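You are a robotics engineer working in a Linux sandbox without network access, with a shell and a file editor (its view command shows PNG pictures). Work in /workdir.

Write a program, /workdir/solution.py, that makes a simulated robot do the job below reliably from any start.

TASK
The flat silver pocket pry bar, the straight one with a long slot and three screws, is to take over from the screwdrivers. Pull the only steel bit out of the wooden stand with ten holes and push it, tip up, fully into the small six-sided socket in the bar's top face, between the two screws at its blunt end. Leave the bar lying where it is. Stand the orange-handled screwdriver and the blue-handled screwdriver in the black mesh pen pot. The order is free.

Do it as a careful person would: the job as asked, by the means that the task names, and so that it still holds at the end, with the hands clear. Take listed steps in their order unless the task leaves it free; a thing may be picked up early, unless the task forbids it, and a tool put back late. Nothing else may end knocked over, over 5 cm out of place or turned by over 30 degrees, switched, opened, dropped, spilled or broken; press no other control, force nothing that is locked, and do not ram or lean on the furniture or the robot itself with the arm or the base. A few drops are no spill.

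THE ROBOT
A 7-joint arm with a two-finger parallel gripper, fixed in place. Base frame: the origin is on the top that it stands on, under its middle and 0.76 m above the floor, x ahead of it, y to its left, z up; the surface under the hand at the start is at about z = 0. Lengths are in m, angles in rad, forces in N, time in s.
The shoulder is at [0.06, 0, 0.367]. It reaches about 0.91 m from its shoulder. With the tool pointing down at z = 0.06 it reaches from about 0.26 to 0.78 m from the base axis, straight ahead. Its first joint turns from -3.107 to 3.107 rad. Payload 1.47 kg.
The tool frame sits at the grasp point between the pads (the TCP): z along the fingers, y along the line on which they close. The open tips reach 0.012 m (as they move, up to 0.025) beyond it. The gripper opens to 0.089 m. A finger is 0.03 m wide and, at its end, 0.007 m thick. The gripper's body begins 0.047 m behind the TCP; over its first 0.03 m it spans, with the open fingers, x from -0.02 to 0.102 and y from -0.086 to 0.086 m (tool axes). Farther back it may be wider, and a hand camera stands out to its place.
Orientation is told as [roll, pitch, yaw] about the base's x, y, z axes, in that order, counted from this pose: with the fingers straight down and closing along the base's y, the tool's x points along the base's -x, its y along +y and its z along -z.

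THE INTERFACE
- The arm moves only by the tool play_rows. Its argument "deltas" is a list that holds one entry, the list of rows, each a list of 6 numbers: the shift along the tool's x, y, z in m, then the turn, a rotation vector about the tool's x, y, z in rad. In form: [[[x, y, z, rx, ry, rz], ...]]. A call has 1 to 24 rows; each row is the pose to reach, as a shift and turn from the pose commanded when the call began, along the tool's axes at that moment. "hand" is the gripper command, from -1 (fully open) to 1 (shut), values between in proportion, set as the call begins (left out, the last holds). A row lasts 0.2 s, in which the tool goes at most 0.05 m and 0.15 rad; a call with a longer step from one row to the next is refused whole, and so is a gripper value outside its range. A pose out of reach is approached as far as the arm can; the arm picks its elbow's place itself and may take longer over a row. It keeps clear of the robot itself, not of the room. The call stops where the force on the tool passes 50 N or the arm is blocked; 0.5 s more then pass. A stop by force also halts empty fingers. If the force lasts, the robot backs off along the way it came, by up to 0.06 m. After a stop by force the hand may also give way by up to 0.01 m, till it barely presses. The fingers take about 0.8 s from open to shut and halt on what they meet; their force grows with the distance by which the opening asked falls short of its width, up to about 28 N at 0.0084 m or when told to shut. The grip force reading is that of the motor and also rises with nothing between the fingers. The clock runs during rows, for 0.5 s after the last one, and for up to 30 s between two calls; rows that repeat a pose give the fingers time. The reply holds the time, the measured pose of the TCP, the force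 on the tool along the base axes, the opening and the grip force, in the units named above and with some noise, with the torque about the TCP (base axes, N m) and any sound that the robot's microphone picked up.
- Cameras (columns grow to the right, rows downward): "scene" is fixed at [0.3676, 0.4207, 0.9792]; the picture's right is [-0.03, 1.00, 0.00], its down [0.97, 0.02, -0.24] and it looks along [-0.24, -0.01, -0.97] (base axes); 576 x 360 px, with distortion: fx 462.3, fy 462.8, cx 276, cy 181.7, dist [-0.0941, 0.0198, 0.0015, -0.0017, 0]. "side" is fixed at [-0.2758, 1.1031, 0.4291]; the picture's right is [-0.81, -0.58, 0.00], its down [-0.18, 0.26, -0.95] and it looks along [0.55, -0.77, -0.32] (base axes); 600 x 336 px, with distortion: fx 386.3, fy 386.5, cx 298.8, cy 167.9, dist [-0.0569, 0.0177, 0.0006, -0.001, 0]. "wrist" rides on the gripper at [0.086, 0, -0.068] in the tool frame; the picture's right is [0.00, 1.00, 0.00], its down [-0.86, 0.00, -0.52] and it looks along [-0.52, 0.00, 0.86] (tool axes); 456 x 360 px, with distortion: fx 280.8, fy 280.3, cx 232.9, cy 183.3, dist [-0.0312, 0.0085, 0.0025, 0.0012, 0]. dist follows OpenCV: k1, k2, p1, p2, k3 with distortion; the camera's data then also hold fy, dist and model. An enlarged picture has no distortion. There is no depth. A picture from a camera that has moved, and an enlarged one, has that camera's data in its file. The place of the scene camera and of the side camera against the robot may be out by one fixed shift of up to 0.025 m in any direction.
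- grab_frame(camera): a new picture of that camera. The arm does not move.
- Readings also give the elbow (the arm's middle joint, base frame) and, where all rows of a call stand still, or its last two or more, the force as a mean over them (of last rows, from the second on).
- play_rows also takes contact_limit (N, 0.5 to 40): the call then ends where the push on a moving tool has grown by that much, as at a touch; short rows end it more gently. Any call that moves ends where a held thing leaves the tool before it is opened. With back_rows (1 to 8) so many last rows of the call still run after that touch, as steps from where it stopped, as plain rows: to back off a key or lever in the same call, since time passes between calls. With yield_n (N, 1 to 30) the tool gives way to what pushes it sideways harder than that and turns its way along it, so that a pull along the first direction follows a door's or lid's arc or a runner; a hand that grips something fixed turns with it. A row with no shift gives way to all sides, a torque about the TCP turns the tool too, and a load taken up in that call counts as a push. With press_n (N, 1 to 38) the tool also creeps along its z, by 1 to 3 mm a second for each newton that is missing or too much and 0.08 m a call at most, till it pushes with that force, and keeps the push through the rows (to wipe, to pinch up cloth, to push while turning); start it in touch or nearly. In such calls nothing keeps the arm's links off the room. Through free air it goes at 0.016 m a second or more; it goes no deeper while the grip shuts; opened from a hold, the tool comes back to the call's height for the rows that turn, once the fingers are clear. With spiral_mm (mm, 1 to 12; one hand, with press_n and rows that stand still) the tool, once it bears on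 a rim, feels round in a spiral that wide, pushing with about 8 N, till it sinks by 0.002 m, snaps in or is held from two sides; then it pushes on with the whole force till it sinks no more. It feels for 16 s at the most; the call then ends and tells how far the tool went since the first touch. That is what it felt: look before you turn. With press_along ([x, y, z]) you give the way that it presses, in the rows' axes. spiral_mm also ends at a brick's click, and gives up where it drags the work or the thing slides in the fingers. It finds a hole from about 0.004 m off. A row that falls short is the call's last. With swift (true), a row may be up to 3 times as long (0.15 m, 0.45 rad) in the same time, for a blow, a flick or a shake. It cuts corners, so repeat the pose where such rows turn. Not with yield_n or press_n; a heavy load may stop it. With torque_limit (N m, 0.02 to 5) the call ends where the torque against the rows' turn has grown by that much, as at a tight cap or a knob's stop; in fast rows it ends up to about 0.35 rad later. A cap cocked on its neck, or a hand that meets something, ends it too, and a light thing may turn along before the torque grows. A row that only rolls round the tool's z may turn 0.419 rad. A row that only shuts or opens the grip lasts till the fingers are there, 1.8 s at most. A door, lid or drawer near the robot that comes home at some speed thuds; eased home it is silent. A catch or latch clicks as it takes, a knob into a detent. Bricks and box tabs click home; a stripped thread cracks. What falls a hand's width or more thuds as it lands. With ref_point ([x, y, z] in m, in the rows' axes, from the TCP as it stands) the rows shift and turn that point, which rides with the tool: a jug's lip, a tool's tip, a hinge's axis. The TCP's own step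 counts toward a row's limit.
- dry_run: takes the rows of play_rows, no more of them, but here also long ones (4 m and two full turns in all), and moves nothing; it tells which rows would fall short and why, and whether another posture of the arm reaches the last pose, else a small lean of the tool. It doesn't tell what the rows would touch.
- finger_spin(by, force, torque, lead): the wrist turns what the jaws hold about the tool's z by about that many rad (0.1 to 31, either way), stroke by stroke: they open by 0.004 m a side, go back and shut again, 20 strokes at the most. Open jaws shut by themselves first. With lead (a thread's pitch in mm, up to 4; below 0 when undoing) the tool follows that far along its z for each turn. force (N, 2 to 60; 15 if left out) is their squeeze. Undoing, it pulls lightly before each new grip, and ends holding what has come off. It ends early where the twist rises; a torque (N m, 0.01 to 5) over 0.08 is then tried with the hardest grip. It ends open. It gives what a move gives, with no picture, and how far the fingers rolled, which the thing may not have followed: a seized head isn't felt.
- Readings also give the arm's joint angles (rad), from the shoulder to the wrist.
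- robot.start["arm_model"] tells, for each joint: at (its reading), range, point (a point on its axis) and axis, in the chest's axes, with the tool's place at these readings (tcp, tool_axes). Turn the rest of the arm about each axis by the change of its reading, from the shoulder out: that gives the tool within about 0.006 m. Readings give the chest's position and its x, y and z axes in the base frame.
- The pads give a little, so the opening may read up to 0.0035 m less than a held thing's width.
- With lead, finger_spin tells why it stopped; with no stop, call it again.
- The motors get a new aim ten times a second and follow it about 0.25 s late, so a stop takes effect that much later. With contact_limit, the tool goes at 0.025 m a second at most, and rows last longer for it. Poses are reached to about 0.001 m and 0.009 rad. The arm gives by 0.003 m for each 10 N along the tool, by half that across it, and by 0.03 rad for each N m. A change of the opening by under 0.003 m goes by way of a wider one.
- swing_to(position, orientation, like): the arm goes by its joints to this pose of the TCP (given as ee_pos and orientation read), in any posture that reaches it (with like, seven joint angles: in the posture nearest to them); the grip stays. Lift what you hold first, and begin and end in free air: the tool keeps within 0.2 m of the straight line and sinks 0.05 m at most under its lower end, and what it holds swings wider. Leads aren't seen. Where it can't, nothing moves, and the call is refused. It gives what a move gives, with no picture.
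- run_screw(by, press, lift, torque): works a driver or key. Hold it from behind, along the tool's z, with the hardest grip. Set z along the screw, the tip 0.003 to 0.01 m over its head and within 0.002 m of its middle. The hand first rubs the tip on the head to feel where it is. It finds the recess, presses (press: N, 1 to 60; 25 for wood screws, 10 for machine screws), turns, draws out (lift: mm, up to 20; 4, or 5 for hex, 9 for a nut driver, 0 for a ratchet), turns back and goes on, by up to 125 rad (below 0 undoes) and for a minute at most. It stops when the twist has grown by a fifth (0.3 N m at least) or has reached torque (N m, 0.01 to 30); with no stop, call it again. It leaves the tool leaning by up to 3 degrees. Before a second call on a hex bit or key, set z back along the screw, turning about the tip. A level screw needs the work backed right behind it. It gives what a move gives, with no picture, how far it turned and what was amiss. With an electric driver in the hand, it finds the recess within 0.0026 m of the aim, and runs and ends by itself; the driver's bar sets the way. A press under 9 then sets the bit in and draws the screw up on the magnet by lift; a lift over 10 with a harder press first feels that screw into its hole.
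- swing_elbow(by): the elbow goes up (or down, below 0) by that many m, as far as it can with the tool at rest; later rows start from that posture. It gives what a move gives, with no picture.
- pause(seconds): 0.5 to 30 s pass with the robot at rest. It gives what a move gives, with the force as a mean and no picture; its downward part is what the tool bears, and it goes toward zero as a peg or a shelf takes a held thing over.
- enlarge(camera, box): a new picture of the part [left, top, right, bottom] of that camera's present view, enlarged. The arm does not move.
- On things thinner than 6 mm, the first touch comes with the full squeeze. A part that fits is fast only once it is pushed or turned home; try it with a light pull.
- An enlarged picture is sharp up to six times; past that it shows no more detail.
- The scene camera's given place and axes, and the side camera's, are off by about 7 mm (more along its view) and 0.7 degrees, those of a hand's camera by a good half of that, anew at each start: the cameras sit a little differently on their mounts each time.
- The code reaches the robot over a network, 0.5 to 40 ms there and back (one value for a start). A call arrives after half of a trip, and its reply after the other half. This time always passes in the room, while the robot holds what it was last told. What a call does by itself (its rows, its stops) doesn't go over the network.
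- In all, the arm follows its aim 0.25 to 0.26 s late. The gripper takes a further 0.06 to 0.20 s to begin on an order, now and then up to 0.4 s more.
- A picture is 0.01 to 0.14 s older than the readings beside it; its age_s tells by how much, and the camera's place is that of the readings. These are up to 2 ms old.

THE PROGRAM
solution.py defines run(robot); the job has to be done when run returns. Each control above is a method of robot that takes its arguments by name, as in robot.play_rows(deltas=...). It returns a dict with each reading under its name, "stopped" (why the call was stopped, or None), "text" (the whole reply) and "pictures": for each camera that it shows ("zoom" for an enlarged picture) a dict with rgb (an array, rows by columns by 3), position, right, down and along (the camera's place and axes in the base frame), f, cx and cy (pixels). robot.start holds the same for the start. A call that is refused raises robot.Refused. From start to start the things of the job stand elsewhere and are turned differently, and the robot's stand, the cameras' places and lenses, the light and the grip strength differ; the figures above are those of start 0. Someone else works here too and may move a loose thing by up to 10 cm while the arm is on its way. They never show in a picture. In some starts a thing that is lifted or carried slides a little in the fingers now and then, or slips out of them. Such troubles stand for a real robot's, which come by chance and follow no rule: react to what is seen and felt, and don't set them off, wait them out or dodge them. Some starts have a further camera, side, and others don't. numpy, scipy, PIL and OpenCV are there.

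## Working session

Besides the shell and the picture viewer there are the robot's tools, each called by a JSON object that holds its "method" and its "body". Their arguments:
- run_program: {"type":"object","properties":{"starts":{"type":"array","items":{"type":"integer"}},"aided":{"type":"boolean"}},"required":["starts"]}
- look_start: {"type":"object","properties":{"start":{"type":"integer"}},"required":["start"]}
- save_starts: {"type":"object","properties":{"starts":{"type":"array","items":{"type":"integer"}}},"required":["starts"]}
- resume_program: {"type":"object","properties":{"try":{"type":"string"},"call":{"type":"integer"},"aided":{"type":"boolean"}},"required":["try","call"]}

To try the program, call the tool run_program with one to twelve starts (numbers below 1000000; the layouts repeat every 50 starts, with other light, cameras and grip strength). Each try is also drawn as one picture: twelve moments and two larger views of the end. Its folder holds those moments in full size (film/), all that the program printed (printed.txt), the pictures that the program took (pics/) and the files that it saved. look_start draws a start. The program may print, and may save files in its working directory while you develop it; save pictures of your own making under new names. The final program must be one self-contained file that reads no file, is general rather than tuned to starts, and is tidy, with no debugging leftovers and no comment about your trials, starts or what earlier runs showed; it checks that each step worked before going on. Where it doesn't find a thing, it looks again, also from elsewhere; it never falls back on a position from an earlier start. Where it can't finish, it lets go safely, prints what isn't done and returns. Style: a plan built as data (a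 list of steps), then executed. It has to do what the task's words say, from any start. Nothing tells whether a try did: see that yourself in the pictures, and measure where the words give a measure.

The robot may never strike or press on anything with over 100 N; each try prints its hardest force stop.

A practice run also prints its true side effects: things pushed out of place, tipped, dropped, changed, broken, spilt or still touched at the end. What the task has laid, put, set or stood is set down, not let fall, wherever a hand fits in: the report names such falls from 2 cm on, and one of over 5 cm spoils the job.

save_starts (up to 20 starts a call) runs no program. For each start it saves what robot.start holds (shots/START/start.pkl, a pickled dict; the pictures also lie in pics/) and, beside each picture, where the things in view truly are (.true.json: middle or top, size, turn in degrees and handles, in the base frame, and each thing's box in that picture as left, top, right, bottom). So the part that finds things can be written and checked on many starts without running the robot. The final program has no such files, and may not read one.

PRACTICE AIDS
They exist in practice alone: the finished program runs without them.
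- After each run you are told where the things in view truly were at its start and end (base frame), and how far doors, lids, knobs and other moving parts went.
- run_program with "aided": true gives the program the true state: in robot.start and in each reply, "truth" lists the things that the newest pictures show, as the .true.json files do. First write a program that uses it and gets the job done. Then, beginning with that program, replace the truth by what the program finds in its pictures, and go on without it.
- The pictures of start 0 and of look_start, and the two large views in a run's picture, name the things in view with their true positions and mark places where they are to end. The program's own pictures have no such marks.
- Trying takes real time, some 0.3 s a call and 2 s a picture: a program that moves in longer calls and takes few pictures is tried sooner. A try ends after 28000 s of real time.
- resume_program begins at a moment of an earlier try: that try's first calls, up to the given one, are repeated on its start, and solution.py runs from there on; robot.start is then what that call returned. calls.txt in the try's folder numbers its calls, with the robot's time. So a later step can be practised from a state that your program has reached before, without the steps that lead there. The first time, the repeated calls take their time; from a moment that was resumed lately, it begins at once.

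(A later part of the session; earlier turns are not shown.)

```bash
cd /workdir && sed -n 420,860p solution.py
```

```text
    def go(self, paths, costs, opening, what, **limits):
        """Take the arm to the start of the best path that can be followed; gives that path's index."""
        for _, index, q in self.rank(paths, costs, opening, **limits)[:8]:
            stops = self.route(q)
            if stops is None:
                continue
            try:
                for stop in stops:
                    self.arm.swing(stop)
            except self.arm.robot.Refused:
                continue
            if len(paths[index]) == 1 or self.arm.can_follow(paths[index][1:]):
                return index
        raise Snag("no clear way to %s" % what)


def side_grip(x, height, opening, widths, slant=0.0, flip=1, roll=0.0):
    """A grip across a lying rod whose axis is `height` over the lowest place that the fingers may go.

    The fingers point down and by `slant` toward the rod's tip; with flip 1 the camera is on the tip's side.
    """
    R = turn([1, 0, 0], roll) @ turn([0, 1, 0], -slant) @ np.diag([flip, -flip, -1.0])
    corner = FINGER_HALF_WIDTH * abs(R[2, 0]) + (opening / 2 + FINGER_THICKNESS) * abs(R[2, 1])
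    beyond = (corner - height) / R[2, 2]
    return Grip(pose([x, 0, 0] + (beyond - FINGER_REACH) * R[:, 2], R), opening, widths)


def handle_grip(x=-0.05, **angles):
    return side_grip(x, DRIVER_AXIS - 0.0015, 0.042, (0.017, 0.03), **angles)


def shaft_grip(x, **angles):
    return side_grip(x, DRIVER_AXIS - 0.0015, 0.015, (0.002, 0.009), **angles)


UPRIGHT_BIT_GRIP = Grip(upright((BIT_OUT + FINGER_REACH) * UP, 0.0), 0.018, (0.004, 0.009))
LYING_BIT_GRIP = side_grip(FINGER_HALF_WIDTH - 0.0045, BIT_RADIUS, 0.018, (0.004, 0.009))
BIT_GRIPS = [side_grip(x, BIT_RADIUS, 0.014, (0.002, 0.009), slant, flip) for slant, x, flip
             in product((0, -0.3, 0.3, -0.55, 0.55), (-0.0035, 0.0095, -0.0185), (1, -1)) if slant == 0 or x == -0.0035]
END_GRIPS = [Grip(pose([0, y, FINGER_REACH - BIT_RADIUS], turn(UP, yaw) @ TOOL_DOWN), 0.033, (0.02, 0.027))
             for y, yaw in product((0, 0.009, -0.009, 0.0115, -0.0115, 0.013, -0.013), (np.pi / 2, -np.pi / 2))]
POT_GRIPS = [handle_grip(slant=slant) for slant in (0.55, 0.48, 0.65, 0.75)]
HANDLE_GRIPS = [handle_grip(slant=slant, flip=flip) for slant in (0, -0.25, 0.25, -0.5, 0.5, -0.7) for flip in (1, -1)]
SHAFT_GRIPS = [shaft_grip(x, slant=slant, flip=flip, roll=roll) for x, roll, slant, flip
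               in product((0.028, 0.05), (0, -0.3, 0.3, -0.5, 0.5, -0.62, 0.62), (0, -0.25, 0.25, -0.5, 0.5), (1, -1))
               if abs(roll) + abs(slant) < 0.8]
RESTING = {     # the best grip on a thing, and the height of its frame, when it rests on the table
    "upright bit": (UPRIGHT_BIT_GRIP, 0.0),
    "lying bit": (LYING_BIT_GRIP, BIT_RADIUS),
    "orange": (POT_GRIPS[0], DRIVER_AXIS),
    "blue": (POT_GRIPS[0], DRIVER_AXIS),
}
ENTRY_TILT = 0.3                                            # of the bit, as it slides into the socket
SLIDE_WAYS = {0: 0.0, 1: 0.8, -1: 0.8, 2: 1.2, -2: 1.2}     # in sixths of a turn from the bar's axis, with their costs


def approach(T):
    """The path to a tool pose, along the fingers."""
    return [shifted(T, -back * T[:3, 2]) for back in (0.06, 0.03, 0.0)]


def ends_of(name, T):
    """The foot and the tip of the bit, lying or upright at a pose."""
    return carry(T, BIT_ENDS[name])


def bit_pose(place, foot, yaw, ahead=UP, tilt=0.0):
    """The tool pose that has the held bit's foot, a point in the tool frame, at a place and its tip tilted ahead."""
    R = turn(np.cross(UP, ahead), tilt) @ turn(UP, yaw) @ TOOL_DOWN
    return pose(place - R @ foot, R)


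def bit_stances(stand):
    """Poses in which a bit that was picked up lying stands on the stand's top, between the holes, and their costs.

    The hand is then nearly level. To keep it off the table, the bit leans away from it by less than would topple it.
    """
    poses, costs = [], []
    between = list(product((-0.036, -0.012, 0.012, 0.036), (-0.02, 0, 0.02), [0]))
    spots = carry(stand, between + [(-0.057, 0, 0), (0.057, 0, 0)])
    for spot, angle, lean in product(spots, np.arange(36) * np.pi / 18, (0.2, 0.23)):
        axes = turn(UP, angle) @ turn([0, 1, 0], lean - np.pi / 2)
        poses.append(pose(spot + BIT_RADIUS * np.sin(lean) * UP + BIT_LENGTH / 2 * axes[:, 0], axes))
        costs.append(10 * (lean - 0.2) + 10 * np.linalg.norm(spot - stand[:3, 3]))
    return poses, costs


def leaning_driver(pot, side, lean, skew=0.0, spin=0.0, neck=0.024):
    """The pose of a screwdriver that stands tip down in the pot, its neck near the rim on one side."""
    axis = np.cos(lean) * UP + np.sin(lean) * heading(side + skew)
    tip = pot[:3, 3] + neck * heading(side) - axis * (POT_HEIGHT - POT_FLOOR) / axis[2]
    back = -heading(side + skew + spin)
    return frame(tip + DRIVER_TIP * axis, -axis, unit(back - (back @ axis) * axis))


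def standing_drivers(pot):
    """Poses in which a screwdriver may stand in the pot, on its tip or on its handle."""
    options = product(np.arange(36) * np.pi / 18, (0.15, 0.3, 0.45, 0.6), (0, -0.5, 0.5), (0.034, 0.026, 0.018))
    drivers = np.array([leaning_driver(pot, side, lean, skew, neck=neck) for side, lean, skew, neck in options])
    off_centre = np.linalg.norm(carry(drivers, [[DRIVER_TIP, 0, 0]])[:, 0, :2] - pot[:2, 3], axis=1)
    return np.vstack([drivers[off_centre < POT_RADIUS], spun(drivers[off_centre < POT_RADIUS - 0.01], np.pi)])


def crowding(driver, rise, other):
    """The cost of lowering a screwdriver into the pot close to another's shaft, or on the side of its top end."""
    shaft = np.outer(np.linspace(0, DRIVER_TIP, 30), [1, 0, 0])
    swept = np.vstack([carry(driver, shaft) + share * rise for share in np.linspace(0, 1, 30)])
    apart = cdist(swept, carry(other, np.vstack([shaft, -shaft]))).min()
    same_side = -np.sign(other[2, 0]) * other[:3, 0] @ unit(driver[:3, 0] * FLAT)
    return 120 * max(0.0, 0.013 - apart) + 2 * max(0.0, same_side)


def pot_paths(pot, inside, others):
    """Tool paths that stand a held screwdriver in the pot, best away from the others there, and their costs.

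    A path starts where the camera sees the rim, goes up and over any handles, and then down to the floor.
    """
    paths, costs = [], []
    for side, lean, skew, spin in product(np.arange(12) * np.pi / 6, (0.4, 0.3, 0.2), (0, -0.5, 0.5), (0, -0.6, 0.6)):
        driver = leaning_driver(pot, side, lean, skew, spin)
        end = driver @ np.linalg.inv(inside)
        if -end[2, 2] < 0.64:       # the camera has to look down on the rim
            continue
        rise, back = (POT_HEIGHT + 0.02) * UP - 0.03 * driver[:3, 0] * FLAT, -0.125 * unit(end[:3, 2] * FLAT)
        offsets = rise + back, 1.5 * rise + back, 1.5 * rise, rise, 0.5 * rise, np.zeros(3)
        paths.append([shifted(end, offset) for offset in offsets])
        costs.append(1.5 * (0.4 - lean) + 0.8 * abs(skew) + 0.5 * abs(spin)
                     + sum(crowding(driver, rise, other) for other in others))
    return paths, costs


def project(K, camera, points):
    local = carry(np.linalg.inv(camera), points) @ K.T
    return local[..., :2] / np.maximum(local[..., 2:], 1e-6)


class View:
    """A picture with its camera's pose (x right, y down, z along the view), as given and as corrected."""

    def __init__(self, picture, correction=np.eye(4)):
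        self.rgb = picture["rgb"].astype(np.float32)
        self.size = np.array(self.rgb.shape[1::-1])
        self.given = pose(picture["position"], np.c_[picture["right"], picture["down"], picture["along"]])
        self.camera = self.given @ correction
        self.K = np.array([[picture["f"], 0, picture["cx"]], [0, picture["f"], picture["cy"]], [0, 0, 1]])

    def flatten(self, plane, half, pitch):
        """The picture laid onto a frame's x-y plane, `half` cells to each side, and which cells it covers."""
        local = np.linalg.inv(self.camera) @ plane
        cells = np.array([[pitch, 0, -half * pitch], [0, pitch, -half * pitch], [0, 0, 1]])
        H, size = self.K @ local[:3, [0, 1, 3]] @ cells, (2 * half + 1,) * 2
        shrink = pitch * self.K[0, 0] / np.linalg.norm(local[:3, 3])
        rgb = cv2.GaussianBlur(self.rgb, (0, 0), 0.4 * shrink) if shrink > 1.2 else self.rgb
        flags = cv2.WARP_INVERSE_MAP | cv2.INTER_LINEAR
        covered = cv2.warpPerspective(np.ones(rgb.shape[:2], np.float32), H, size, flags=flags)
        return cv2.warpPerspective(rgb, H, size, flags=flags, borderMode=cv2.BORDER_REPLICATE), covered

    def stands_out(self, colour, points, radius):
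        """How much more of a colour there is within a radius of each point than farther out."""
        size = self.K[0, 0] * radius / np.linalg.norm(points - self.camera[:3, 3], axis=-1).mean()
        share = colour(self.rgb).astype(np.float32)
        cells = np.clip(project(self.K, self.camera, points), 0, self.size - 1).astype(int)
        return (blur(share, 0.5 * size) - blur(share, 3 * size))[cells[..., 1], cells[..., 0]]

    def cover(self, *bodies):
        """Where in the picture the convex bodies are that sets of points span."""
        mask = np.zeros(self.rgb.shape[:2], np.uint8)
        for points in bodies:
            corners = np.clip(project(self.K, self.camera, points), -5000, 5000)
            cv2.fillConvexPoly(mask, cv2.convexHull(np.rint(corners).astype(np.int32)), 1)
        return mask > 0

    def specks(self, where, count):
        """Points on the lines of sight through the most marked small light spots in a part of the picture."""
        shade, disc = blur(np.sqrt(self.rgb[..., 2]), 1), cv2.getStructuringElement(cv2.MORPH_ELLIPSE, (17, 17))
        around = cv2.dilate(cv2.erode(np.where(where, shade, shade.max()), disc) * where, disc)
        peaks, points = blur((shade - around) * where, 3), []
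        while len(points) < count and peaks.max() > 0.9:
            pixel = cv2.minMaxLoc(peaks)[3]
            points.append(carry(self.camera, np.linalg.solve(self.K, [*pixel, 1])))
            cv2.circle(peaks, pixel, 26, 0, -1)
        return points


def blur(image, sigma):
    return cv2.GaussianBlur(image, (0, 0), sigma)


def edge_field(rgb):
    """Edge directions as (cos, sin) of twice their angle: about 1 long on a clean edge of either polarity."""
    shade = blur(np.sqrt(rgb + 6) / 4.5, 0.8)
    gx, gy = cv2.Sobel(shade, cv2.CV_32F, 1, 0) / 8, cv2.Sobel(shade, cv2.CV_32F, 0, 1) / 8
    energy = (gx * gx + gy * gy).mean(2)
    field = np.dstack([(gx * gx - gy * gy).mean(2), 2 * (gx * gy).mean(2)])
    return field / (0.5 * energy + 1.3 * blur(energy, 2.5) + 0.012 ** 2)[..., None]


def tint(hue, spread, saturation):
    """A measure, from 0 to 1, of how far a picture has a colour."""
    def share(rgb):
        h, s, v = cv2.split(cv2.cvtColor(blur(rgb, 0.8) / 255, cv2.COLOR_RGB2HSV))
        return (np.clip(2 - np.abs(wrap(h - hue, 360)) / spread, 0, 1) * np.clip((s - saturation) / 0.15, 0, 1)
                * np.clip(v / 0.06 - 0.5, 0, 1))
    return share


def light(rgb):
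    """How much lighter the picture is than its surroundings."""
    shade = rgb.min(2)
    return np.tanh((shade - blur(shade, 12)) / 40)


def steel(rgb):
    """How grey the picture is, as against wood."""
    return 6 * np.minimum(rgb[..., 2] / (rgb[..., 0] + 20), 0.9)


def circle(radius, x=0.0, y=0.0, corners=32):
    return ring(radius, 0, corners)[:, :2] + (x, y)


def box(left, right, half_width):
    return np.array([(left, -half_width), (right, -half_width), (right, half_width), (left, half_width)])


def stroke(points):
    """An open line, as a polygon that goes there and back."""
    return np.vstack([points, points[-2:0:-1]])


def mirrored(profile):
    return np.vstack([profile, profile[::-1] * [1, -1]])


class Shape:
    """A thing seen from above, as marks (height, colour or None for an outline, polygons) that all have to show."""

    def __init__(self, period, *marks):
        self.period, self.marks = period, marks
        self.reach = max(np.linalg.norm(polygon, axis=1).max() for mark in marks for polygon in mark[2])

    def extent(self, T, margin=0.0):
        """Points that span the shape, with a margin, at a pose."""
        points = np.vstack([np.c_[p, np.full(len(p), z)] for z, _, polygons in self.marks for p in polygons])
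        return (carry(T, points) + ring(margin, 0, 4)[:, None]).reshape(-1, 3)

    def stencil(self, mark, yaw, half, pitch):
        _, colour, polygons = mark
        polygons = [polygon @ turn(UP, yaw)[:2, :2].T / pitch + half for polygon in polygons]
        image = np.zeros((2 * half + 1, 2 * half + 1, 1 if colour else 2), np.float32)
        if colour:
            inside = cv2.fillPoly(image[..., 0], [np.rint(p * 16).astype(np.int32) for p in polygons], 1, shift=4)
            around = cv2.dilate(inside, np.ones((7, 7))) - cv2.dilate(inside, np.ones((3, 3)))
            return (inside / inside.sum() - around / around.sum())[..., None]
        starts = np.vstack(polygons)
        sides = np.vstack([np.roll(polygon, -1, 0) for polygon in polygons]) - starts
        lengths = np.linalg.norm(sides, axis=1)
        side = np.repeat(np.arange(len(sides)), np.ceil(lengths).astype(int))
        counts = np.bincount(side)[side]
        along = (np.arange(len(side)) - np.searchsorted(side, side) + 0.5) / counts
        points = starts[side] + sides[side] * along[:, None]
        values = -heading(2 * bearing(sides))[side, :2] * (lengths[side] / counts / lengths.sum())[:, None]
        cells, rest = points.astype(int), points % 1
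        for step in product((0, 1), repeat=2):
            share = np.abs(1 - np.array(step) - rest).prod(1, keepdims=True)
            np.add.at(image, (cells[:, 1] + step[1], cells[:, 0] + step[0]), values * share)
        return image

    def scores(self, view, plane, span, pitch, yaws, pool=1):
        """The fit at each yaw and each cell within `span` cells of the plane's origin; a cell is `pool` pitches."""
        half = int(self.reach / pitch / pool) + 5
        total = np.ones((len(yaws), 2 * span + 1, 2 * span + 1), np.float32)
        for mark in self.marks:
            rgb, covered = view.flatten(shifted(plane, mark[0] * plane[:3, 2]), (span + half) * pool, pitch)
            layer = (np.atleast_3d((mark[1] or edge_field)(rgb)) * covered[..., None]).astype(np.float32)
            layer = np.atleast_3d(blur(layer, 0.4 * pool)[::pool, ::pool] if pool > 1 else layer).copy()
            for i, yaw in enumerate(yaws):
                stencil = self.stencil(mark, yaw, half, pitch * pool)
                total[i] *= np.maximum(cv2.matchTemplate(layer, stencil, cv2.TM_CCORR), 0.02)
        return total ** (1 / len(self.marks))

    def search(self, view, plane, radius, pitch, swing=np.pi, count=1):
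        """The best fits near a pose and in its plane, as (score, pose)."""
        pool = 2 if radius > 25 * pitch else 1
        cell = pool * pitch
        step, span = 2 * cell / self.reach, int(radius / cell) + 1
        if swing >= self.period / 2:
            yaws = np.linspace(0, self.period, int(self.period / step) + 1, endpoint=False)
        else:
            yaws = np.arange(-np.ceil(swing / step), np.ceil(swing / step) + 1) * step
        total = self.scores(view, plane, span, pitch, yaws, pool)
        best, fits = total.max(0), []
        for _ in range(count):
            row, column = np.unravel_index(best.argmax(), best.shape)
            guess = level([(column - span) * cell, (row - span) * cell], 0, yaws[total[:, row, column].argmax()])
            fits.append(self.polish(view, plane @ guess, pitch, pool + 1))
            cv2.circle(best, (int(column), int(row)), int(0.6 * self.reach / cell), -1, -1)
        return sorted(fits, key=lambda fit: -fit[0])

    def polish(self, view, plane, pitch, span):
        step = pitch / self.reach
        total = self.scores(view, plane, span, pitch, np.arange(-span, span + 1) * step if self.period else np.zeros(1))
        top = np.array(np.unravel_index(total.argmax(), total.shape))
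        place = top - (np.array(total.shape) - 1) / 2
        for axis, ahead in enumerate(np.eye(3, dtype=int)):
            if 0 < top[axis] < total.shape[axis] - 1:
                a, b, c = (total[tuple(top + k * ahead)] for k in (-1, 0, 1))
                place[axis] += (a - c) / (2 * (a - 2 * b + c) - 1e-9)
        return float(total.max()), plane @ pose([place[2] * pitch, place[1] * pitch, 0], turn(UP, place[0] * step))


COLOURS = {"orange": tint(12, 9, 0.45), "blue": tint(212, 28, 0.2)}
HANDLES = {name: Shape(2 * np.pi, (0, None, [mirrored(DRIVER_PROFILE[:7])]),
                       (0, colour, [mirrored(DRIVER_PROFILE[:4])])) for name, colour in COLOURS.items()}
SHAFT = Shape(2 * np.pi, (0, None, [box(0.006, DRIVER_TIP, 0.003)]))
RIM = Shape(0, (0, None, [circle(POT_RADIUS)]))
BAR_OUTLINE = np.array([(-63, 9), (-63, -9), (30, -9), (78, -9), (78, -2.5), (67.3, -2.5), (67.3, 2.5), (78, 2.5),
                        (78, 9), (47.3, 9), (48.8, 5.8), (47, 3.3), (43, 1.6), (32, 9)]) / 1000
BAR_SCREWS = [circle(0.0041, -0.049), circle(0.0041, 0.0365, -0.001), circle(0.0041, 0.0616)]
BAR_SLOT = box(-0.037, 0.024, 0.004)
HEXAGON = circle(SOCKET_MOUTH / np.sqrt(3), corners=6)[:, ::-1]
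SHAPES = {
    "stand": Shape(np.pi, (0, None, [box(-0.064, 0.064, 0.028)]),
                   (0, None, [circle(0.0041, x, y) for x, y, _ in STAND_HOLES])),
    "bar": Shape(2 * np.pi, (0, None, [BAR_OUTLINE]), (0, light, [box(-0.063, 0.007, 0.009)]),
                 (0, light, [box(0.007, 0.078, 0.009)]),
                 (0, None, [box(x, x, 0.008) for x in (-0.078, -0.063, 0.078)]),
                 (0, None, BAR_SCREWS + [HEXAGON + SOCKET[:2], BAR_SLOT])),
    "pot": Shape(0, *RIM.marks, (POT_FLOOR - POT_HEIGHT, None, [circle(POT_RADIUS - 0.001)])),
    **{name: Shape(2 * np.pi, *handle.marks, *SHAFT.marks) for name, handle in HANDLES.items()},
}
BIT_OUTLINE = np.array([(-1.5, 3), (2, 2.9), (7.5, 1.6), (12.5, 1.6)]) / 1000      # one side of its taper and tip
BIT_FACE = box(-0.0125, -0.0015, 0.00183)
BIT_EDGES = [(BIT_RADIUS, BIT_FACE[2:]), (0, BIT_OUTLINE[1:3]), (0, BIT_OUTLINE[2:])]
LYING_BIT = Shape(2 * np.pi, *[(z, None, [edge * [1, side]]) for z, edge in BIT_EDGES for side in (1, -1)],
                  (0, None, [BIT_FACE[2:] * [1, side] for side in (1.94, -1.94)]),
                  (BIT_RADIUS, None, [box(-0.0125, -0.0125, 0.0018)]), (0.0012, None, [box(0.0125, 0.0125, 0.0012)]))
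BIT_ON_WOOD = Shape(2 * np.pi, *LYING_BIT.marks, (BIT_RADIUS, steel, [BIT_FACE]),
                    (0.001, steel, [mirrored(BIT_OUTLINE)]), (0.0005, steel, [box(0.0055, 0.0125, 0.0016)]))
UPRIGHT_BIT = Shape(0, *[(z, None, [circle(r)]) for z, r in ((0, 0.0034), (0.011, 0.0034), (BIT_LENGTH, 0.0016))])
BAR_DETAILS = Shape(2 * np.pi, *[(0, None, [polygon]) for polygon in
                                 [*BAR_SCREWS, BAR_SLOT, stroke(BAR_OUTLINE[3:9]), stroke(BAR_OUTLINE[9:])]])
HOLE = Shape(0, (0, None, [circle(0.0041)]))
STAR = Shape(np.pi / 3, (0, None, [circle(1, corners=24) * np.tile([0.00172, 0.00145, 0.00125, 0.00145], 6)[:, None]]))
FOOT = Shape(0, (0, None, [stroke(0.0034 * heading(np.linspace(-0.9, 0.9, 9))[:, :2])]))
MOUTH = Shape(np.pi / 3, (0, None, [HEXAGON]))
BLUNT_END = Shape(2 * np.pi, (0, None, [screw - SOCKET[:2] for screw in BAR_SCREWS[1:]]),
                  (0, None, [stroke(BAR_OUTLINE[2:]) - SOCKET[:2]]))
# The heights at which the things' outlines lie.
LEVELS = {"stand": STAND_TOP, "bar": BAR_TOP, "pot": POT_HEIGHT, "orange": DRIVER_AXIS, "blue": DRIVER_AXIS}


SURE = {"stand": 0.45, "bar": 0.43, "pot": 0.33, "orange": 0.42, "blue": 0.36}      # scores that count as found
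TOPS = {"stand": (0.064, 0.028), "bar": (0.078, 0.009)}     # half sizes of the tops on which the bit may come to lie


class Eyes:
    """Takes pictures, and keeps the places of the things and the wrist camera's calibration up to date."""

    def __init__(self, arm, planner):
        self.arm, self.planner, self.things = arm, planner, planner.things
        self.lenses = {name: View(picture) for name, picture in arm.robot.start["pictures"].items()}
        self.mount = np.linalg.inv(arm.pose) @ self.lenses["wrist"].given
        self.corrections = {name: np.eye(4) for name in self.lenses}

    def shoot(self, points=None, camera="wrist"):
        """A new picture, enlarged round the given points."""
        lens, correction = self.lenses[camera], self.corrections[camera]
        half = middle = lens.size / 2
        if points is not None:
            uv = project(lens.K, (self.arm.pose @ self.mount if camera == "wrist" else lens.given) @ correction, points)
            half = half * np.clip((np.ptp(uv, axis=0) / lens.size).max(), 1 / 6, 1)
            middle = np.clip((uv.min(0) + uv.max(0)) / 2, half, lens.size - half)
        window = np.rint(np.r_[middle - half, middle + half]).astype(int).tolist()
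        return View(self.arm.robot.enlarge(camera=camera, box=window)["pictures"]["zoom"], correction)

    def in_sight(self, points, tool):
        """The share of the points that the wrist camera sees past the hand and its load, from a tool pose."""
        lens, camera = self.lenses["wrist"], self.mount @ self.corrections["wrist"]
        points = carry(np.linalg.inv(tool), points)
        inside = np.all(np.abs(project(lens.K, camera, points) / lens.size - 0.5) < 0.5, 1)
        hand = np.vstack([*hand_balls(self.arm.opening), self.planner.load])
        towards = hand[:, :3] - camera[:3, 3]
        along = unit(points - camera[:3, 3]) @ towards.T
        hidden = (along > 0.04) & ((towards ** 2).sum(1) - along ** 2 < (hand[:, 3] + 0.003) ** 2)
        return np.mean(inside & ~hidden.any(1))

    def look_at(self, point, distance=0.3, slant=0.0, yaw=None, aside=0.0, extent=None):
        """Point the wrist camera at a place; if possible at this slant and tool yaw, and with `extent` in sight."""
        paths, costs = [], []
        for angle, lean, far in product(np.arange(18) * np.pi / 9, (-0.12, 0.2, 0.54, 0.8), (1.0, 1.25, 1.5)):
            T = upright(np.zeros(3), angle) @ pose(np.zeros(3), turn([0, 1, 0], 0.54 - lean))
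            T = shifted(T, point - carry(T @ self.mount, unit(np.array([aside, -0.12, 1.0])) * distance * far))
            paths.append([T])
            costs.append(abs(lean - 0.12 - slant) + (far - 1) + (0 if yaw is None else abs(wrap(angle - yaw)))
                         + (0 if extent is None else 5 * (1 - self.in_sight(extent, T))))
        self.planner.go(paths, costs, self.arm.opening, "look at a thing", margin=0.02, comfort=0.04, floor=None)
        self.arm.rest()

    def confirm(self, name, guess, camera="wrist"):
        """Check a guess in an enlargement; notes the thing's pose if it is there."""
        view = self.shoot(SHAPES[name].extent(guess, 0.022), camera)
        score, fit = SHAPES[name].search(view, guess, 0.018, 0.001, 0.08)[0]
        if name == "bar" and score > 0.3:       # its outline alone does not tell its ends apart
            fits = [BAR_DETAILS.search(view, spun(fit, yaw), 0.018, 0.0006, 0.03)[0] for yaw in (0, np.pi)]
            detail, fit = max(fits, key=lambda fit: fit[0])
            score = np.sqrt(score * detail)
        if score > SURE[name]:
            self.things[name] = fit
        return score > SURE[name]

    def spot(self, name, view, centre, radius, camera="wrist", count=2):
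        """Search a wide picture for a thing, nearer places first."""
        fits = SHAPES[name].search(view, level(centre, LEVELS[name]), radius, 0.002, count=count)
        fits.sort(key=lambda fit: 0.3 * np.linalg.norm(fit[1][:2, 3] - centre[:2]) - fit[0])
        return any(score > 0.5 * SURE[name] and self.confirm(name, guess, camera) for score, guess in fits)

    def middle(self):
        """The middle of the work: among the things found, else where the scene camera looks."""
        if len(self.things) > 1:
            return np.mean([T[:3, 3] for T in self.things.values()], 0) * FLAT
        camera = self.lenses["scene"].given
        return onto_level(camera[:3, 3], camera[:3, 3] + camera[:3, 2], 0.0)

    def survey(self, names):
        """Find things anywhere: with the scene camera, then with both cameras from several places of the arm."""
        missing = list(names)
        for offset in [None, np.zeros(3), *ring(0.16, 0, 4)]:
            if offset is not None:
                try:
                    self.look_at(self.middle() + offset, 0.45)
                except Snag:
                    continue
            for camera in ("scene",) if offset is None else ("wrist", "scene"):
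                view = self.shoot(camera=camera)
                missing = [name for name in missing if not self.spot(name, view, self.middle(), 0.44, camera, 5)]
                if not missing:
                    return
        raise Snag("not found: %s" % ", ".join(missing))

    def refresh(self, wanted):
```

```bash
cd /workdir && sed -n 860,1270p solution.py
```

```text
    def refresh(self, wanted):
        """Update all the things that the wrist camera has in view; tells whether the wanted one is among them."""
        view, seen = self.shoot(), set()
        for name, T in list(self.things.items()):
            if name == wanted or name in SHAPES and self.in_sight(SHAPES[name].extent(T), self.arm.pose) > 0.9:
                score, fit = SHAPES[name].search(view, T, 0.04, 0.0015, 0.1)[0]
                if score > SURE[name] and name != wanted:
                    self.things[name] = fit
                elif score > 0.7 * SURE[name] and self.confirm(name, fit) or self.spot(name, view, T[:3, 3], 0.14):
                    seen.add(name)
        return wanted in seen

    def inspect(self, name, **how):
        """Get a thing's exact pose from close by, wherever it has gone."""
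        for _ in range(3):
            if name in self.things:
                before = self.things[name]
                self.look_at(before[:3, 3], extent=SHAPES[name].extent(before, 0.008), **how)
                if not self.refresh(name):
                    how = dict(how, slant=0.4, yaw=self.arm.yaw + 2)
                elif self.in_sight(SHAPES[name].extent(self.things[name]), self.arm.pose) > 0.85:
                    return self.things[name]
                else:
                    continue
            self.survey([name])
        raise Snag("the %s is not to be seen clearly" % name)

    def holes(self):
        """An enlargement of the stand, with the score and the place of each of its holes."""
        view = self.shoot(SHAPES["stand"].extent(self.things["stand"], 0.012))
        score, stand = SHAPES["stand"].search(view, self.things["stand"], 0.016, 0.0012, 0.06)[0]
        if score < 0.8 * SURE["stand"]:
            raise Snag("the stand is not where it was")
        self.things["stand"] = stand
        fits = [HOLE.search(view, level(hole, STAND_TOP), 0.003, 0.0003)[0] for hole in carry(stand, STAND_HOLES)]
        return view, np.array([fit[0] for fit in fits]), np.array([fit[1][:3, 3] for fit in fits])

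    def align(self, tools, cameras):
        """Split the camera's offsets from the tool's readings into a part that turns with the hand and the rest."""
        terms = np.vstack([np.c_[T[:3, :3], np.eye(3)[:, :2]] for T in tools])
        parts = np.linalg.lstsq(terms, (cameras - tools)[:, :3, 3].ravel(), rcond=None)[0]
        self.mount[:3, 3] = parts[:3]
        self.arm.bias[:2] += parts[3:]
        self.arm.note(self.arm.reply)

    def gauge(self):
        """Correct the wrist camera's place along its line of sight, by the size at which it shows the stand."""
        shape, guess = SHAPES["stand"], self.things["stand"]
        self.look_at(guess[:3, 3], extent=shape.extent(guess, 0.02))
        _, guess = shape.search(self.shoot(), guess, 0.12, 0.002, 0.1)[0]
        view, best = self.shoot(shape.extent(guess, 0.022)), SURE["stand"]
        for ahead in np.arange(-6, 7) * 0.004:
            correction = pose(ahead * UP, np.eye(3))
            view.camera = view.given @ correction
            score, _ = shape.search(view, guess, 0.01, 0.0012, 0.04)[0]
            if score > best:
                best, self.corrections["wrist"] = score, correction

    def calibrate(self):
        """Correct the wrist camera's pose so that the stand's holes lie in the same places from every side."""
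        rough = dict(self.things)
        self.gauge()
        centre = self.inspect("stand")[:3, 3]
        shift = centre - rough["stand"][:3, 3]
        if np.linalg.norm(shift) < 0.04:
            self.things.update({name: shifted(T, shift) for name, T in rough.items() if self.things[name] is T})
        sights, tools, yaw = [self.holes()], [self.arm.pose], self.arm.yaw
        viewpoints = (-1, 0.22, -0.35), (0, 0.165, 0.0), (1, 0.22, 0.35), (0.5, 0.22, 0.0), (-0.5, 0.22, 0.0)
        for side, distance, aside in viewpoints:
            with suppress(Snag):
                if len(sights) < 4:
                    self.look_at(centre, distance, 0.42, yaw + 2.1 * side, aside)
                    sights.append(self.holes())
                    tools.append(self.arm.pose)
        given = np.array([view.given for view, _, _ in sights])
        self.align(np.array(tools), given)
        rays = np.array([carry(np.linalg.inv(view.camera), places) for view, _, places in sights])
        clear = np.array([scores > 0.75 * np.median(scores) for _, scores, _ in sights])[..., None]

        def correction(x):
            return pose(x[:3], Rotation.from_rotvec(x[3:]).as_matrix())

        def misfit(x):
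            cameras = given @ correction(x)
            places = onto_level(cameras[:, None, :3, 3], carry(cameras, rays), STAND_TOP)
            mean = (places * clear).sum(0) / np.maximum(clear.sum(0), 1)
            scatter = (places - mean)[clear[..., 0], :2].ravel()
            return np.r_[scatter / 0.00015, (x - start) / np.repeat([0.004, 0.007], 3)]

        start = np.r_[self.corrections["wrist"][:3, 3], 0, 0, 0]
        fit = least_squares(misfit, start, loss="soft_l1", x_scale=0.004)
        if clear.sum() < 24 or np.percentile(np.abs(fit.fun), 80) > 3:
            raise Snag("the views of the stand do not agree")
        self.corrections["wrist"] = correction(fit.x)
        self.holes()

    def star(self, tip, radius=0.003):
        """Look closely for an upright bit's star-shaped tip; gives its score and pose."""
        self.arm.rest()
        view = self.shoot(tip + ring(0.015, 0, 4))
        return STAR.search(view, level(tip, tip[2]), radius, 0.00012)[0]

    def shows(self, shape, place, least, within=0.006):
        """Whether a new picture shows a shape where it is expected."""
        self.arm.rest()
        score, fit = shape.search(self.shoot(shape.extent(place, 2 * within)), place, within, 0.0007, 0.04)[0]
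        return score > least and np.linalg.norm(fit[:3, 3] - place[:3, 3]) < within

    def socket(self, view):
        """The exact pose of the socket's mouth, if the view shows it; also updates the bar's."""
        score, end = BLUNT_END.search(view, self.things["bar"] @ pose(SOCKET, np.eye(3)), 0.007, 0.00025, 0.08)[0]
        if score < 0.25:
            return None
        score, mouth = MOUTH.search(view, end, 0.0006, 0.00012, 0.0)[0]
        socket = pose((mouth if score > 0.4 else end)[:3, 3], end[:3, :3])
        self.things["bar"] = socket @ pose(-SOCKET, np.eye(3))
        return socket

    def in_pot(self, name):
        """Whether a screwdriver stands in the pot, as seen from two sides; notes its pose if so."""
        pot = self.inspect("pot")
        self.things.pop(name + " in pot", None)
        drivers = standing_drivers(pot)
        handles = carry(drivers, np.outer(np.linspace(-0.078, -0.022, 8), [1, 0, 0]))
        yaw, scores = self.arm.yaw, []
        for side in (-1, 1):
            self.look_at(pot[:3, 3] + 0.03 * UP, 0.26, 0.42, yaw + side * 1.2)
            scores.append(self.shoot(handles.reshape(-1, 3)).stands_out(COLOURS[name], handles, 0.012).mean(1))
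        scores, total = np.array(scores), np.sum(scores, 0)
        if total.max() < 0.8 or scores[:, total.argmax()].min() < 0.25:
            return False
        steepness = np.abs(drivers[:, 2, 0])        # left to itself, a screwdriver leans as far as the pot lets it
        self.things[name + " in pot"] = drivers[(total - 8 * steepness).argmax()]
        return True

    def under(self, point):
        """The thing whose top is under a point, if it is not the table."""
        return next((name for name, half in TOPS.items()
                     if np.all(np.abs(carry(np.linalg.inv(self.things[name]), point)[:2]) < half)), None)

    def in_slot(self, point):
        """Whether a point is over the bar's slot, which holds the bar's own bits."""
        local = carry(np.linalg.inv(self.things["bar"]), point)[:2]
        return np.all((BAR_SLOT.min(0) < local) & (local < BAR_SLOT.max(0)))

    def ground(self, origin, through, height):
        """Where a line of sight comes to a height over the stand, the bar or the table, and over which of them."""
        for name in TOPS:
            point = onto_level(origin, through, LEVELS[name] + height)
            if self.under(point) == name:
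                return point, name
        return onto_level(origin, through, height), None

    def loose_bit(self, place):
        """What is most like the bit in an enlargement round a place: its score, its pose and how it rests."""
        view = self.shoot(place + ring(0.029, 0, 4))
        (axis, support), (foot, _) = (self.ground(view.camera[:3, 3], place, height) for height in (BIT_RADIUS, 0.0))
        shape, pitch = (BIT_ON_WOOD, 0.00025) if support == "stand" else (LYING_BIT, 0.0004)
        finds = []
        for _, rough in shape.search(view, level(axis, axis[2]), 0.018, 0.0005, count=2):
            if self.under(rough[:3, 3]) == support and not self.in_slot(rough[:3, 3]):
                finds = [(*shape.search(view, spun(rough, yaw), 0.003, pitch, 0.08)[0], "lying bit")
                         for yaw in (0, np.pi)]
                break
        for _, rough in UPRIGHT_BIT.search(view, level(foot, foot[2]), 0.018, 0.0003, count=3):
            score, tip = STAR.search(view, shifted(rough, BIT_LENGTH * UP), 0.0015, 0.00012)[0]
            finds.append((score, shifted(tip, -BIT_LENGTH * UP), "upright bit"))
        return max(finds, key=lambda find: find[0])

    def sight_bit(self, name, guess):
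        """Look closely for the loose bit from up to four sides; notes its pose once two views agree on it."""
        place, earlier = ends_of(name, guess).mean(0), []
        for side in np.array([0.5, -0.5, 0, 1]) * np.pi:
            self.look_at(place, 0.17, 0.25, bearing(guess[:3, 0]) + side, extent=place + ring(0.015, 0, 6))
            (score, fit, name), eye = self.loose_bit(place), carry(self.arm.pose, self.mount[:3, 3])
            for other_score, other, other_name, other_eye in earlier:
                apart = np.linalg.norm(ends_of(name, fit) - ends_of(other_name, other), axis=1).max()
                if score + other_score > 0.9 and apart < 0.004 and np.linalg.norm(eye - other_eye) > 0.025:
                    middle = np.average([fit[:3, 3], other[:3, 3]], 0, [score ** 3, other_score ** 3])
                    self.things[name] = pose(middle, (fit if score > other_score else other)[:3, :3])
                    return True
            earlier.append((score, fit, name, eye))
            if len(earlier) > 1 and max(find[0] for find in earlier) < 0.36:
                break
        return False

    def specks(self, centre):
        """Places round a centre where a new picture shows something small and light on the bare table."""
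        view, parts = self.shoot(), []
        for name, T in self.things.items():
            shapes = [HANDLES[name], SHAFT] if name in HANDLES else [SHAPES[name]] if name in SHAPES else []
            parts += [np.vstack([top, top * FLAT]) for top in (shape.extent(T, 0.003) for shape in shapes)]
        table = view.cover(centre + ring(0.16, 0, 16)) & ~view.cover(*parts)
        places = [onto_level(view.camera[:3, 3], point, BIT_RADIUS) for point in view.specks(table, 3)]
        return [place for place in places if self.planner.outside(place) < 0.18]

    def comb(self, near):
        """Search the table and the tops of the stand and the bar for the bit, nearer places first; notes its pose."""
        grid = near * FLAT + np.array([(x, y, 0) for x, y in product(np.arange(-3, 4) * 0.14, repeat=2)])
        stops = [(tile, []) for tile in [near * FLAT, *grid[self.planner.outside(grid) < 0.1]]]
        for name, spots in (("stand", STAND_HOLES), ("bar", np.outer(np.arange(-2, 3), [0.03, 0, 0]))):
            stops.append((self.things[name][:3, 3], list(carry(self.things[name], spots + BIT_RADIUS * UP))))
        stops.sort(key=lambda stop: np.linalg.norm(stop[0] - near) + 0.05 * bool(stop[1]))
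        for i, (centre, places) in enumerate(stops):
            with suppress(Snag):
                self.look_at(centre, 0.2 if places else 0.25, 0.2, self.arm.yaw + (2.5 if i == 1 else 0))
                finds = sorted(map(self.loose_bit, places or self.specks(centre)), key=lambda find: -find[0])
                if any(score > 0.33 and self.sight_bit(name, T) for score, T, name in finds[:2]):
                    return True
        return False


HOLDS = {       # the good grips on a lying thing first, then those that only serve to move it
    "lying bit": [Hold([LYING_BIT_GRIP], 0.002, LYING_BIT), Hold(BIT_GRIPS, 0.002), Hold(END_GRIPS, 0.0)],
    **{name: [Hold(POT_GRIPS, 0.003, handle), Hold(HANDLE_GRIPS, 0.003), Hold(SHAFT_GRIPS, 0.003),
              Hold(SHAFT_GRIPS, 0.0)] for name, handle in HANDLES.items()},
}


class Hand:
    """Picks things up, keeps track of what is held, and puts it down again."""

    def __init__(self, arm, planner, eyes):
        self.arm, self.planner, self.eyes, self.things = arm, planner, eyes, planner.things
        self.held = None
        self.left_at = {}       # where each thing last left the fingers

    def note(self, held):
        self.held = held
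        self.planner.load = placed(held.pose, BULK[held.name]) if held else np.zeros((0, 4))

    def hold(self, name, grip):
        """Shut the fingers on a thing, and check the width between them."""
        self.arm.grip(0)
        if not grip.widths[0] < self.arm.opening < grip.widths[1]:
            raise Snag("the fingers did not get the %s" % name)
        inside = np.linalg.inv(self.arm.pose) @ self.things.pop(name)
        inside[1, 3] = np.linalg.inv(grip.pose)[1, 3]
        self.note(Held(name, inside, grip))

    def lost(self):
        return self.arm.opening < self.held.grip.widths[0]

    def check(self):
        if self.held and self.lost():
            raise Snag("the %s slipped out of the fingers" % self.held.name)

    def forget(self):
        """Note that the held thing leaves the fingers; gives its pose."""
        place = self.arm.pose @ self.held.pose
        self.left_at[self.held.name.split()[-1]] = place[:3, 3]
        self.note(None)
        return place

    def release(self, name, place):
        """Let go of the held thing, which then goes by a name at a pose, and draw the fingers back."""
        self.arm.grip(self.held.grip.opening)
        self.forget()
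        self.things[name] = place
        self.arm.move(approach(self.arm.pose)[0], 0.008)

    def descend(self, target):
        """Go through what should be free air."""
        self.arm.touch(target, 0.008, 4.0)
        self.check()
        if np.linalg.norm(self.arm.offset(target)[:3]) > 0.003:
            raise Snag("the way is not free")

    def ways_to(self, name, hold):
        """The arguments for planning a grip on a thing; earlier grips are preferred."""
        paths = [approach(self.things[name] @ grip.pose) for grip in hold.grips]
        support = self.eyes.under(self.things[name][:3, 3]) if name == "lying bit" else None
        return dict(paths=paths, costs=np.linspace(0, 0.6, len(paths)), opening=hold.grips[0].opening,
                    without=(name, support), margin=hold.margin)

    def fetch(self, name, sight):
        """Pick a lying thing up by a good grip; if it lies badly for that, first move it and `sight` it anew."""
        good = HOLDS[name][0]
        hold = next((hold for hold in HOLDS[name] if self.planner.rank(**self.ways_to(name, hold))), good)
        if hold is not good:
            self.take(name, hold)
            self.put_down()
            sight(name)
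        self.take(name, good)

    def take(self, name, hold):
        self.arm.grip(hold.grips[0].opening)
        grip = hold.grips[self.planner.go(what="the %s" % name, **self.ways_to(name, hold))]
        if hold.part and not self.eyes.shows(hold.part, self.things[name], 0.2):
            raise Snag("the %s is not where it was" % name)
        target = self.things[name] @ grip.pose
        if name == "lying bit":     # so thin that the finger tips have to feel for the ground
            self.descend(shifted(target, -0.003 * target[:3, 2]))
            self.arm.grip(grip.widths[1] + 0.003)
            self.arm.touch(shifted(self.arm.pose, -0.008 * UP), 0.0006)
            self.arm.rise(0.0005)
        else:
            self.descend(target)
        self.hold(name, grip)
        self.arm.rise(0.045, 0.005)
        self.check()

    def free_spots(self, name, height):
        """Poses in the work area at which a thing lies clear of the others, and their costs."""
        here = carry(self.arm.pose, self.held.pose[:3, 3])
        grid = self.eyes.middle()[:2] + np.array(list(product(np.arange(-0.24, 0.25, 0.03), repeat=2)))
        grid = grid[self.planner.outside(grid) < 0]
        spots = np.array([level(xy, height, yaw) for xy in grid for yaw in np.arange(12) * np.pi / 6])
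        centres, others = carry(spots, BULK[name][:, :3]), self.planner.obstacles()
        gaps = np.min([(cdist(centres[:, i, :2], others[:, :2]) - others[:, 3]).min(1) - radius
                       for i, radius in enumerate(BULK[name][:, 3])], 0)
        gaps = np.minimum(gaps, 0.02 - self.planner.outside(centres).max(1))
        costs = 30 * np.maximum(0.04 - gaps, 0) + np.linalg.norm(spots[:, :3, 3] - here, axis=1)
        best = [i for i in np.argsort(costs)[:700] if gaps[i] > 0.01]
        return spots[best], costs[best]

    def set_down(self, places, costs, **limits):
        """Bring the held thing to the best of several poses, feeling for the ground; gives that pose."""
        paths = [[shifted(T @ np.linalg.inv(self.held.pose), z * UP) for z in (0.045, 0.02, 0)] for T in places]
        index = self.planner.go(paths, costs, self.held.grip.opening, "a place for the %s" % self.held.name, **limits)
        self.check()
        self.descend(paths[index][1])
        self.arm.touch(shifted(paths[index][2], -0.025 * UP), 0.001)
        self.check()
        return places[index]

    def put_down(self):
        """Put the held thing on a free spot of the table, placed well for its next grip."""
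        grip, height = RESTING[self.held.name]
        spots, costs = self.free_spots(self.held.name, height)
        self.planner.load = np.zeros((0, 4))
        handy = self.planner.rank([approach(spot @ grip.pose) for spot in spots], costs, grip.opening)
        self.note(self.held)
        self.release(self.held.name, self.set_down([spots[i] for _, i, _ in handy], [cost for cost, _, _ in handy]))

    def recover(self):
        """After a snag: get clear of the table, with nothing in the hand."""
        self.arm.rest()
        if self.held and not self.lost():
            load = placed(self.arm.pose, self.planner.load)
            height = POT_HEIGHT + 0.02 if self.held.name in COLOURS and self.arm.pose[2, 3] > 0.09 else 0.04
            self.arm.rise(max(0.0, height - (load[:, 2] - load[:, 3]).min()), 0.008)
            with suppress(Snag):
                return self.put_down()
        if self.held and self.arm.opening > 0.001:      # it still hangs between the fingers, if only by a thin part
            self.arm.touch(shifted(self.arm.pose, -0.3 * UP), 0.003)
        if self.held:
            name, place = self.held.name, self.forget()
            if name in LEVELS:
                self.things[name] = level(place[:3, 3], LEVELS[name], bearing(place[:3, 0]))
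        if self.arm.pose[2, 3] < 0.2:
            self.arm.grip(min(self.arm.opening + 0.012, FULL_OPEN))
            self.arm.move(approach(self.arm.pose)[1], 0.008)
            self.arm.rise(0.05)


class Job:
    """The actions and checks that the plan is made of."""

    def __init__(self, robot):
        self.arm, self.things = Arm(robot), {}
        self.planner = Planner(self.arm, self.things)
        self.eyes = Eyes(self.arm, self.planner)
        self.hand = Hand(self.arm, self.planner, self.eyes)
        self.found, self.calibrated = False, False
        self.home = None        # where the socket was before the bit dragged the bar

    # ---- getting ready

    def find_things(self):
        try:
            self.eyes.survey([name for name in SHAPES if name not in self.things])
            self.found = True
        finally:
            self.mark_area()

    def mark_area(self):
        """The table between the things of the job is taken to be free of clutter."""
        if self.things:
            ends = np.vstack([SHAPES[name].extent(T, 0.015) for name, T in self.things.items() if name in SHAPES])
            self.planner.area = ConvexHull(ends[:, :2]).equations

    def things_found(self):
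        return self.found

    def calibrate(self):
        self.eyes.calibrate()
        self.mark_area()
        self.calibrated = True

    def camera_calibrated(self):
        return self.calibrated

    # ---- the bit

    def find_bit(self):
        """The bit is where it was last seen, in the stand, or else somewhere near where it left the fingers."""
        self.arm.grip(UPRIGHT_BIT_GRIP.opening)
        self.eyes.inspect("bar", distance=0.25)
        near = self.hand.left_at.get("bit", self.eyes.middle())
        for name in {"lying bit", "upright bit"} & set(self.things):
            near = self.things[name][:3, 3]
            with suppress(Snag):
                return self.sight_bit(name)
        if not (self.find_bit_in_stand() or self.eyes.comb(near)):
            raise Snag("the bit is not to be seen")

    def sight_bit(self, name):
        if not self.eyes.sight_bit(name, self.things.pop(name)) or name not in self.things:
            raise Snag("the bit is not where it was")
```

{"method": "run_program", "body": {"starts": [79,81,83], "aided": false}}

```text
start 79: the program ran to its end; ended at 302 s after 214 calls; force stops 0; side effects: none; picture: runs/041_start79/film.png
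truly, at the start (base frame, m): size fifteen star bit middle [0.052, 0.45, 0.023], turned 0.0 degrees; pry bar side socket top [0.188, 0.653, 0.003], turned -92.0 degrees; cross screwdriver middle [0.294, 0.752, 0.011], turned 33.0 degrees; pen pot middle [0.365, 0.35, 0.049], turned 96.0 degrees; flat screwdriver middle [0.31, 0.526, 0.011], turned 164.0 degrees; threadlocker cap middle [0.535, 0.27, 0.067], turned -80.0 degrees; threadlocker stick middle [0.535, 0.27, 0.034], turned -80.0 degrees; torch middle [0.545, 0.47, 0.022], turned -86.0 degrees; wristwatch middle [0.455, 0.46, 0.005], turned -93.0 degrees; tin lid middle [0.42, 0.0, 0.057], turned -90.0 degrees; lever-lid tin middle [0.42, 0.0, 0.029], turned -90.0 degrees; magnetic bit handle middle [0.244, 0.115, 0.011], turned 1.0 degrees
truly, at the end (base frame, m): size fifteen star bit middle [0.187, 0.653, 0.015], turned -21.0 degrees; pry bar side socket top [0.187, 0.653, 0.003], turned -93.0 degrees; cross screwdriver middle [0.358, 0.358, 0.077], turned -31.0 degrees; pen pot middle [0.364, 0.351, 0.049], turned 95.0 degrees; flat screwdriver middle [0.366, 0.339, 0.079], turned 119.0 degrees; threadlocker cap middle [0.535, 0.27, 0.067], turned -80.0 degrees; wristwatch middle [0.455, 0.46, 0.005], turned -93.0 degrees; threadlocker stick middle [0.535, 0.27, 0.034], turned -80.0 degrees; torch middle [0.545, 0.47, 0.022], turned -86.0 degrees; magnetic bit handle middle [0.244, 0.115, 0.011], turned 1.0 degrees; pocket pry bar middle [0.185, 0.6, 0.004], turned -93.0 degrees; bunch of keys middle [0.475, 0.64, 0.003], turned -60.0 degrees; pry bar cover plate middle [0.185, 0.612, 0.008], turned -93.0 degrees; bit stand middle [0.065, 0.449, 0.01], turned -90.0 degrees; coin middle [0.56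, 0.615, 0.001], turned -90.0 degrees; tin lid middle [0.42, 0.0, 0.057], turned -90.0 degrees

start 81: the program ran to its end; ended at 345 s after 254 calls; force stops 0; side effects: none; picture: runs/041_start81/film.png
truly, at the start (base frame, m): pry bar side socket top [0.181, 0.603, 0.003], turned -92.0 degrees; cross screwdriver middle [0.288, 0.681, 0.011], turned 35.0 degrees; pen pot middle [0.177, 0.404, 0.049], turned 99.0 degrees; flat screwdriver middle [0.365, 0.322, 0.011], turned 76.0 degrees; threadlocker cap middle [0.535, 0.22, 0.067], turned -80.0 degrees; threadlocker stick middle [0.535, 0.22, 0.034], turned -80.0 degrees; torch middle [0.539, 0.42, 0.022], turned -86.0 degrees; wristwatch middle [0.449, 0.41, 0.005], turned -93.0 degrees; coin middle [0.554, 0.565, 0.001], turned -90.0 degrees; tin lid middle [0.42, -0.05, 0.057], turned -90.0 degrees; bunch of keys middle [0.469, 0.59, 0.003], turned -60.0 degrees; magnetic bit handle middle [0.244, 0.065, 0.011], turned 1.0 degrees; lever-lid tin middle [0.42, -0.05, 0.029], turned -90.0 degrees
truly, at the end (base frame, m): pry bar side socket top [0.182, 0.603, 0.003], turned -91.0 degrees; cross screwdriver middle [0.186, 0.401, 0.077], turned 158.0 degrees; pen pot middle [0.177, 0.404, 0.049], turned 99.0 degrees; flat screwdriver middle [0.166, 0.397, 0.079], turned 3.0 degrees; tip-end screw middle [0.18, 0.501, 0.007], turned -91.0 degrees; bit stand middle [0.061, 0.4, 0.01], turned -90.0 degrees; cross bit middle [0.18, 0.526, 0.006], turned -91.0 degrees; pocket pry bar middle [0.181, 0.55, 0.004], turned -91.0 degrees; pry bar cover plate middle [0.181, 0.562, 0.008], turned -91.0 degrees; flat bit middle [0.181, 0.561, 0.006], turned -91.0 degrees; wristwatch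 middle [0.449, 0.41, 0.005], turned -93.0 degrees
stand the blue screwdriver in the pot: the blue slipped out of the fingers

start 83: the program ran to its end; ended at 375 s after 259 calls; force stops 0; side effects: none; picture: runs/041_start83/film.png
truly, at the start (base frame, m): pry bar side socket top [0.235, 0.603, 0.003], turned -92.0 degrees; cross screwdriver middle [0.286, 0.797, 0.011], turned -178.0 degrees; pen pot middle [0.333, 0.4, 0.049], turned 159.0 degrees; flat screwdriver middle [0.345, 0.546, 0.011], turned -6.0 degrees; threadlocker cap middle [0.535, 0.22, 0.067], turned -80.0 degrees; wristwatch middle [0.503, 0.41, 0.005], turned -93.0 degrees; threadlocker stick middle [0.535, 0.22, 0.034], turned -80.0 degrees; torch middle [0.593, 0.42, 0.022], turned -86.0 degrees
truly, at the end (base frame, m): size fifteen star bit middle [0.234, 0.604, 0.015], turned -21.0 degrees; pry bar side socket top [0.234, 0.604, 0.003], turned -93.0 degrees; cross screwdriver middle [0.339, 0.391, 0.077], turned 119.0 degrees; pen pot middle [0.334, 0.399, 0.049], turned 159.0 degrees; flat screwdriver middle [0.32, 0.399, 0.079], turned -27.0 degrees; wristwatch middle [0.503, 0.41, 0.005], turned -93.0 degrees; tip-end screw middle [0.23, 0.502, 0.007], turned -93.0 degrees; threadlocker cap middle [0.535, 0.22, 0.067], turned -80.0 degrees; cross bit middle [0.231, 0.527, 0.006], turned -93.0 degrees; pocket pry bar middle [0.232, 0.551, 0.004], turned -93.0 degrees; pry bar cover plate middle [0.233, 0.563, 0.008], turned -93.0 degrees; flat bit middle [0.233, 0.562, 0.006], turned -93.0 degrees; threadlocker stick middle [0.535, 0.22, 0.034], turned -80.0 degrees; torch middle [0.593, 0.42, 0.022], turned -86.0 degrees; bit stand middle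 [0.114, 0.4, 0.01], turned -90.0 degrees; bunch of keys middle [0.523, 0.59, 0.003], turned -60.0 degrees
truly, parts that move: calliper slide slides from 0 (shut) to 100 (open) mm: -0 at the start, -0 to -0 on the way, -0 at the end; kitchen scale tare button slides from 0 (shut) to 2 (open) mm: -0 at the start, -0 to -0 on the way, -0 at the end
stand the orange screwdriver in the pot: the orange slipped out of the fingers
```

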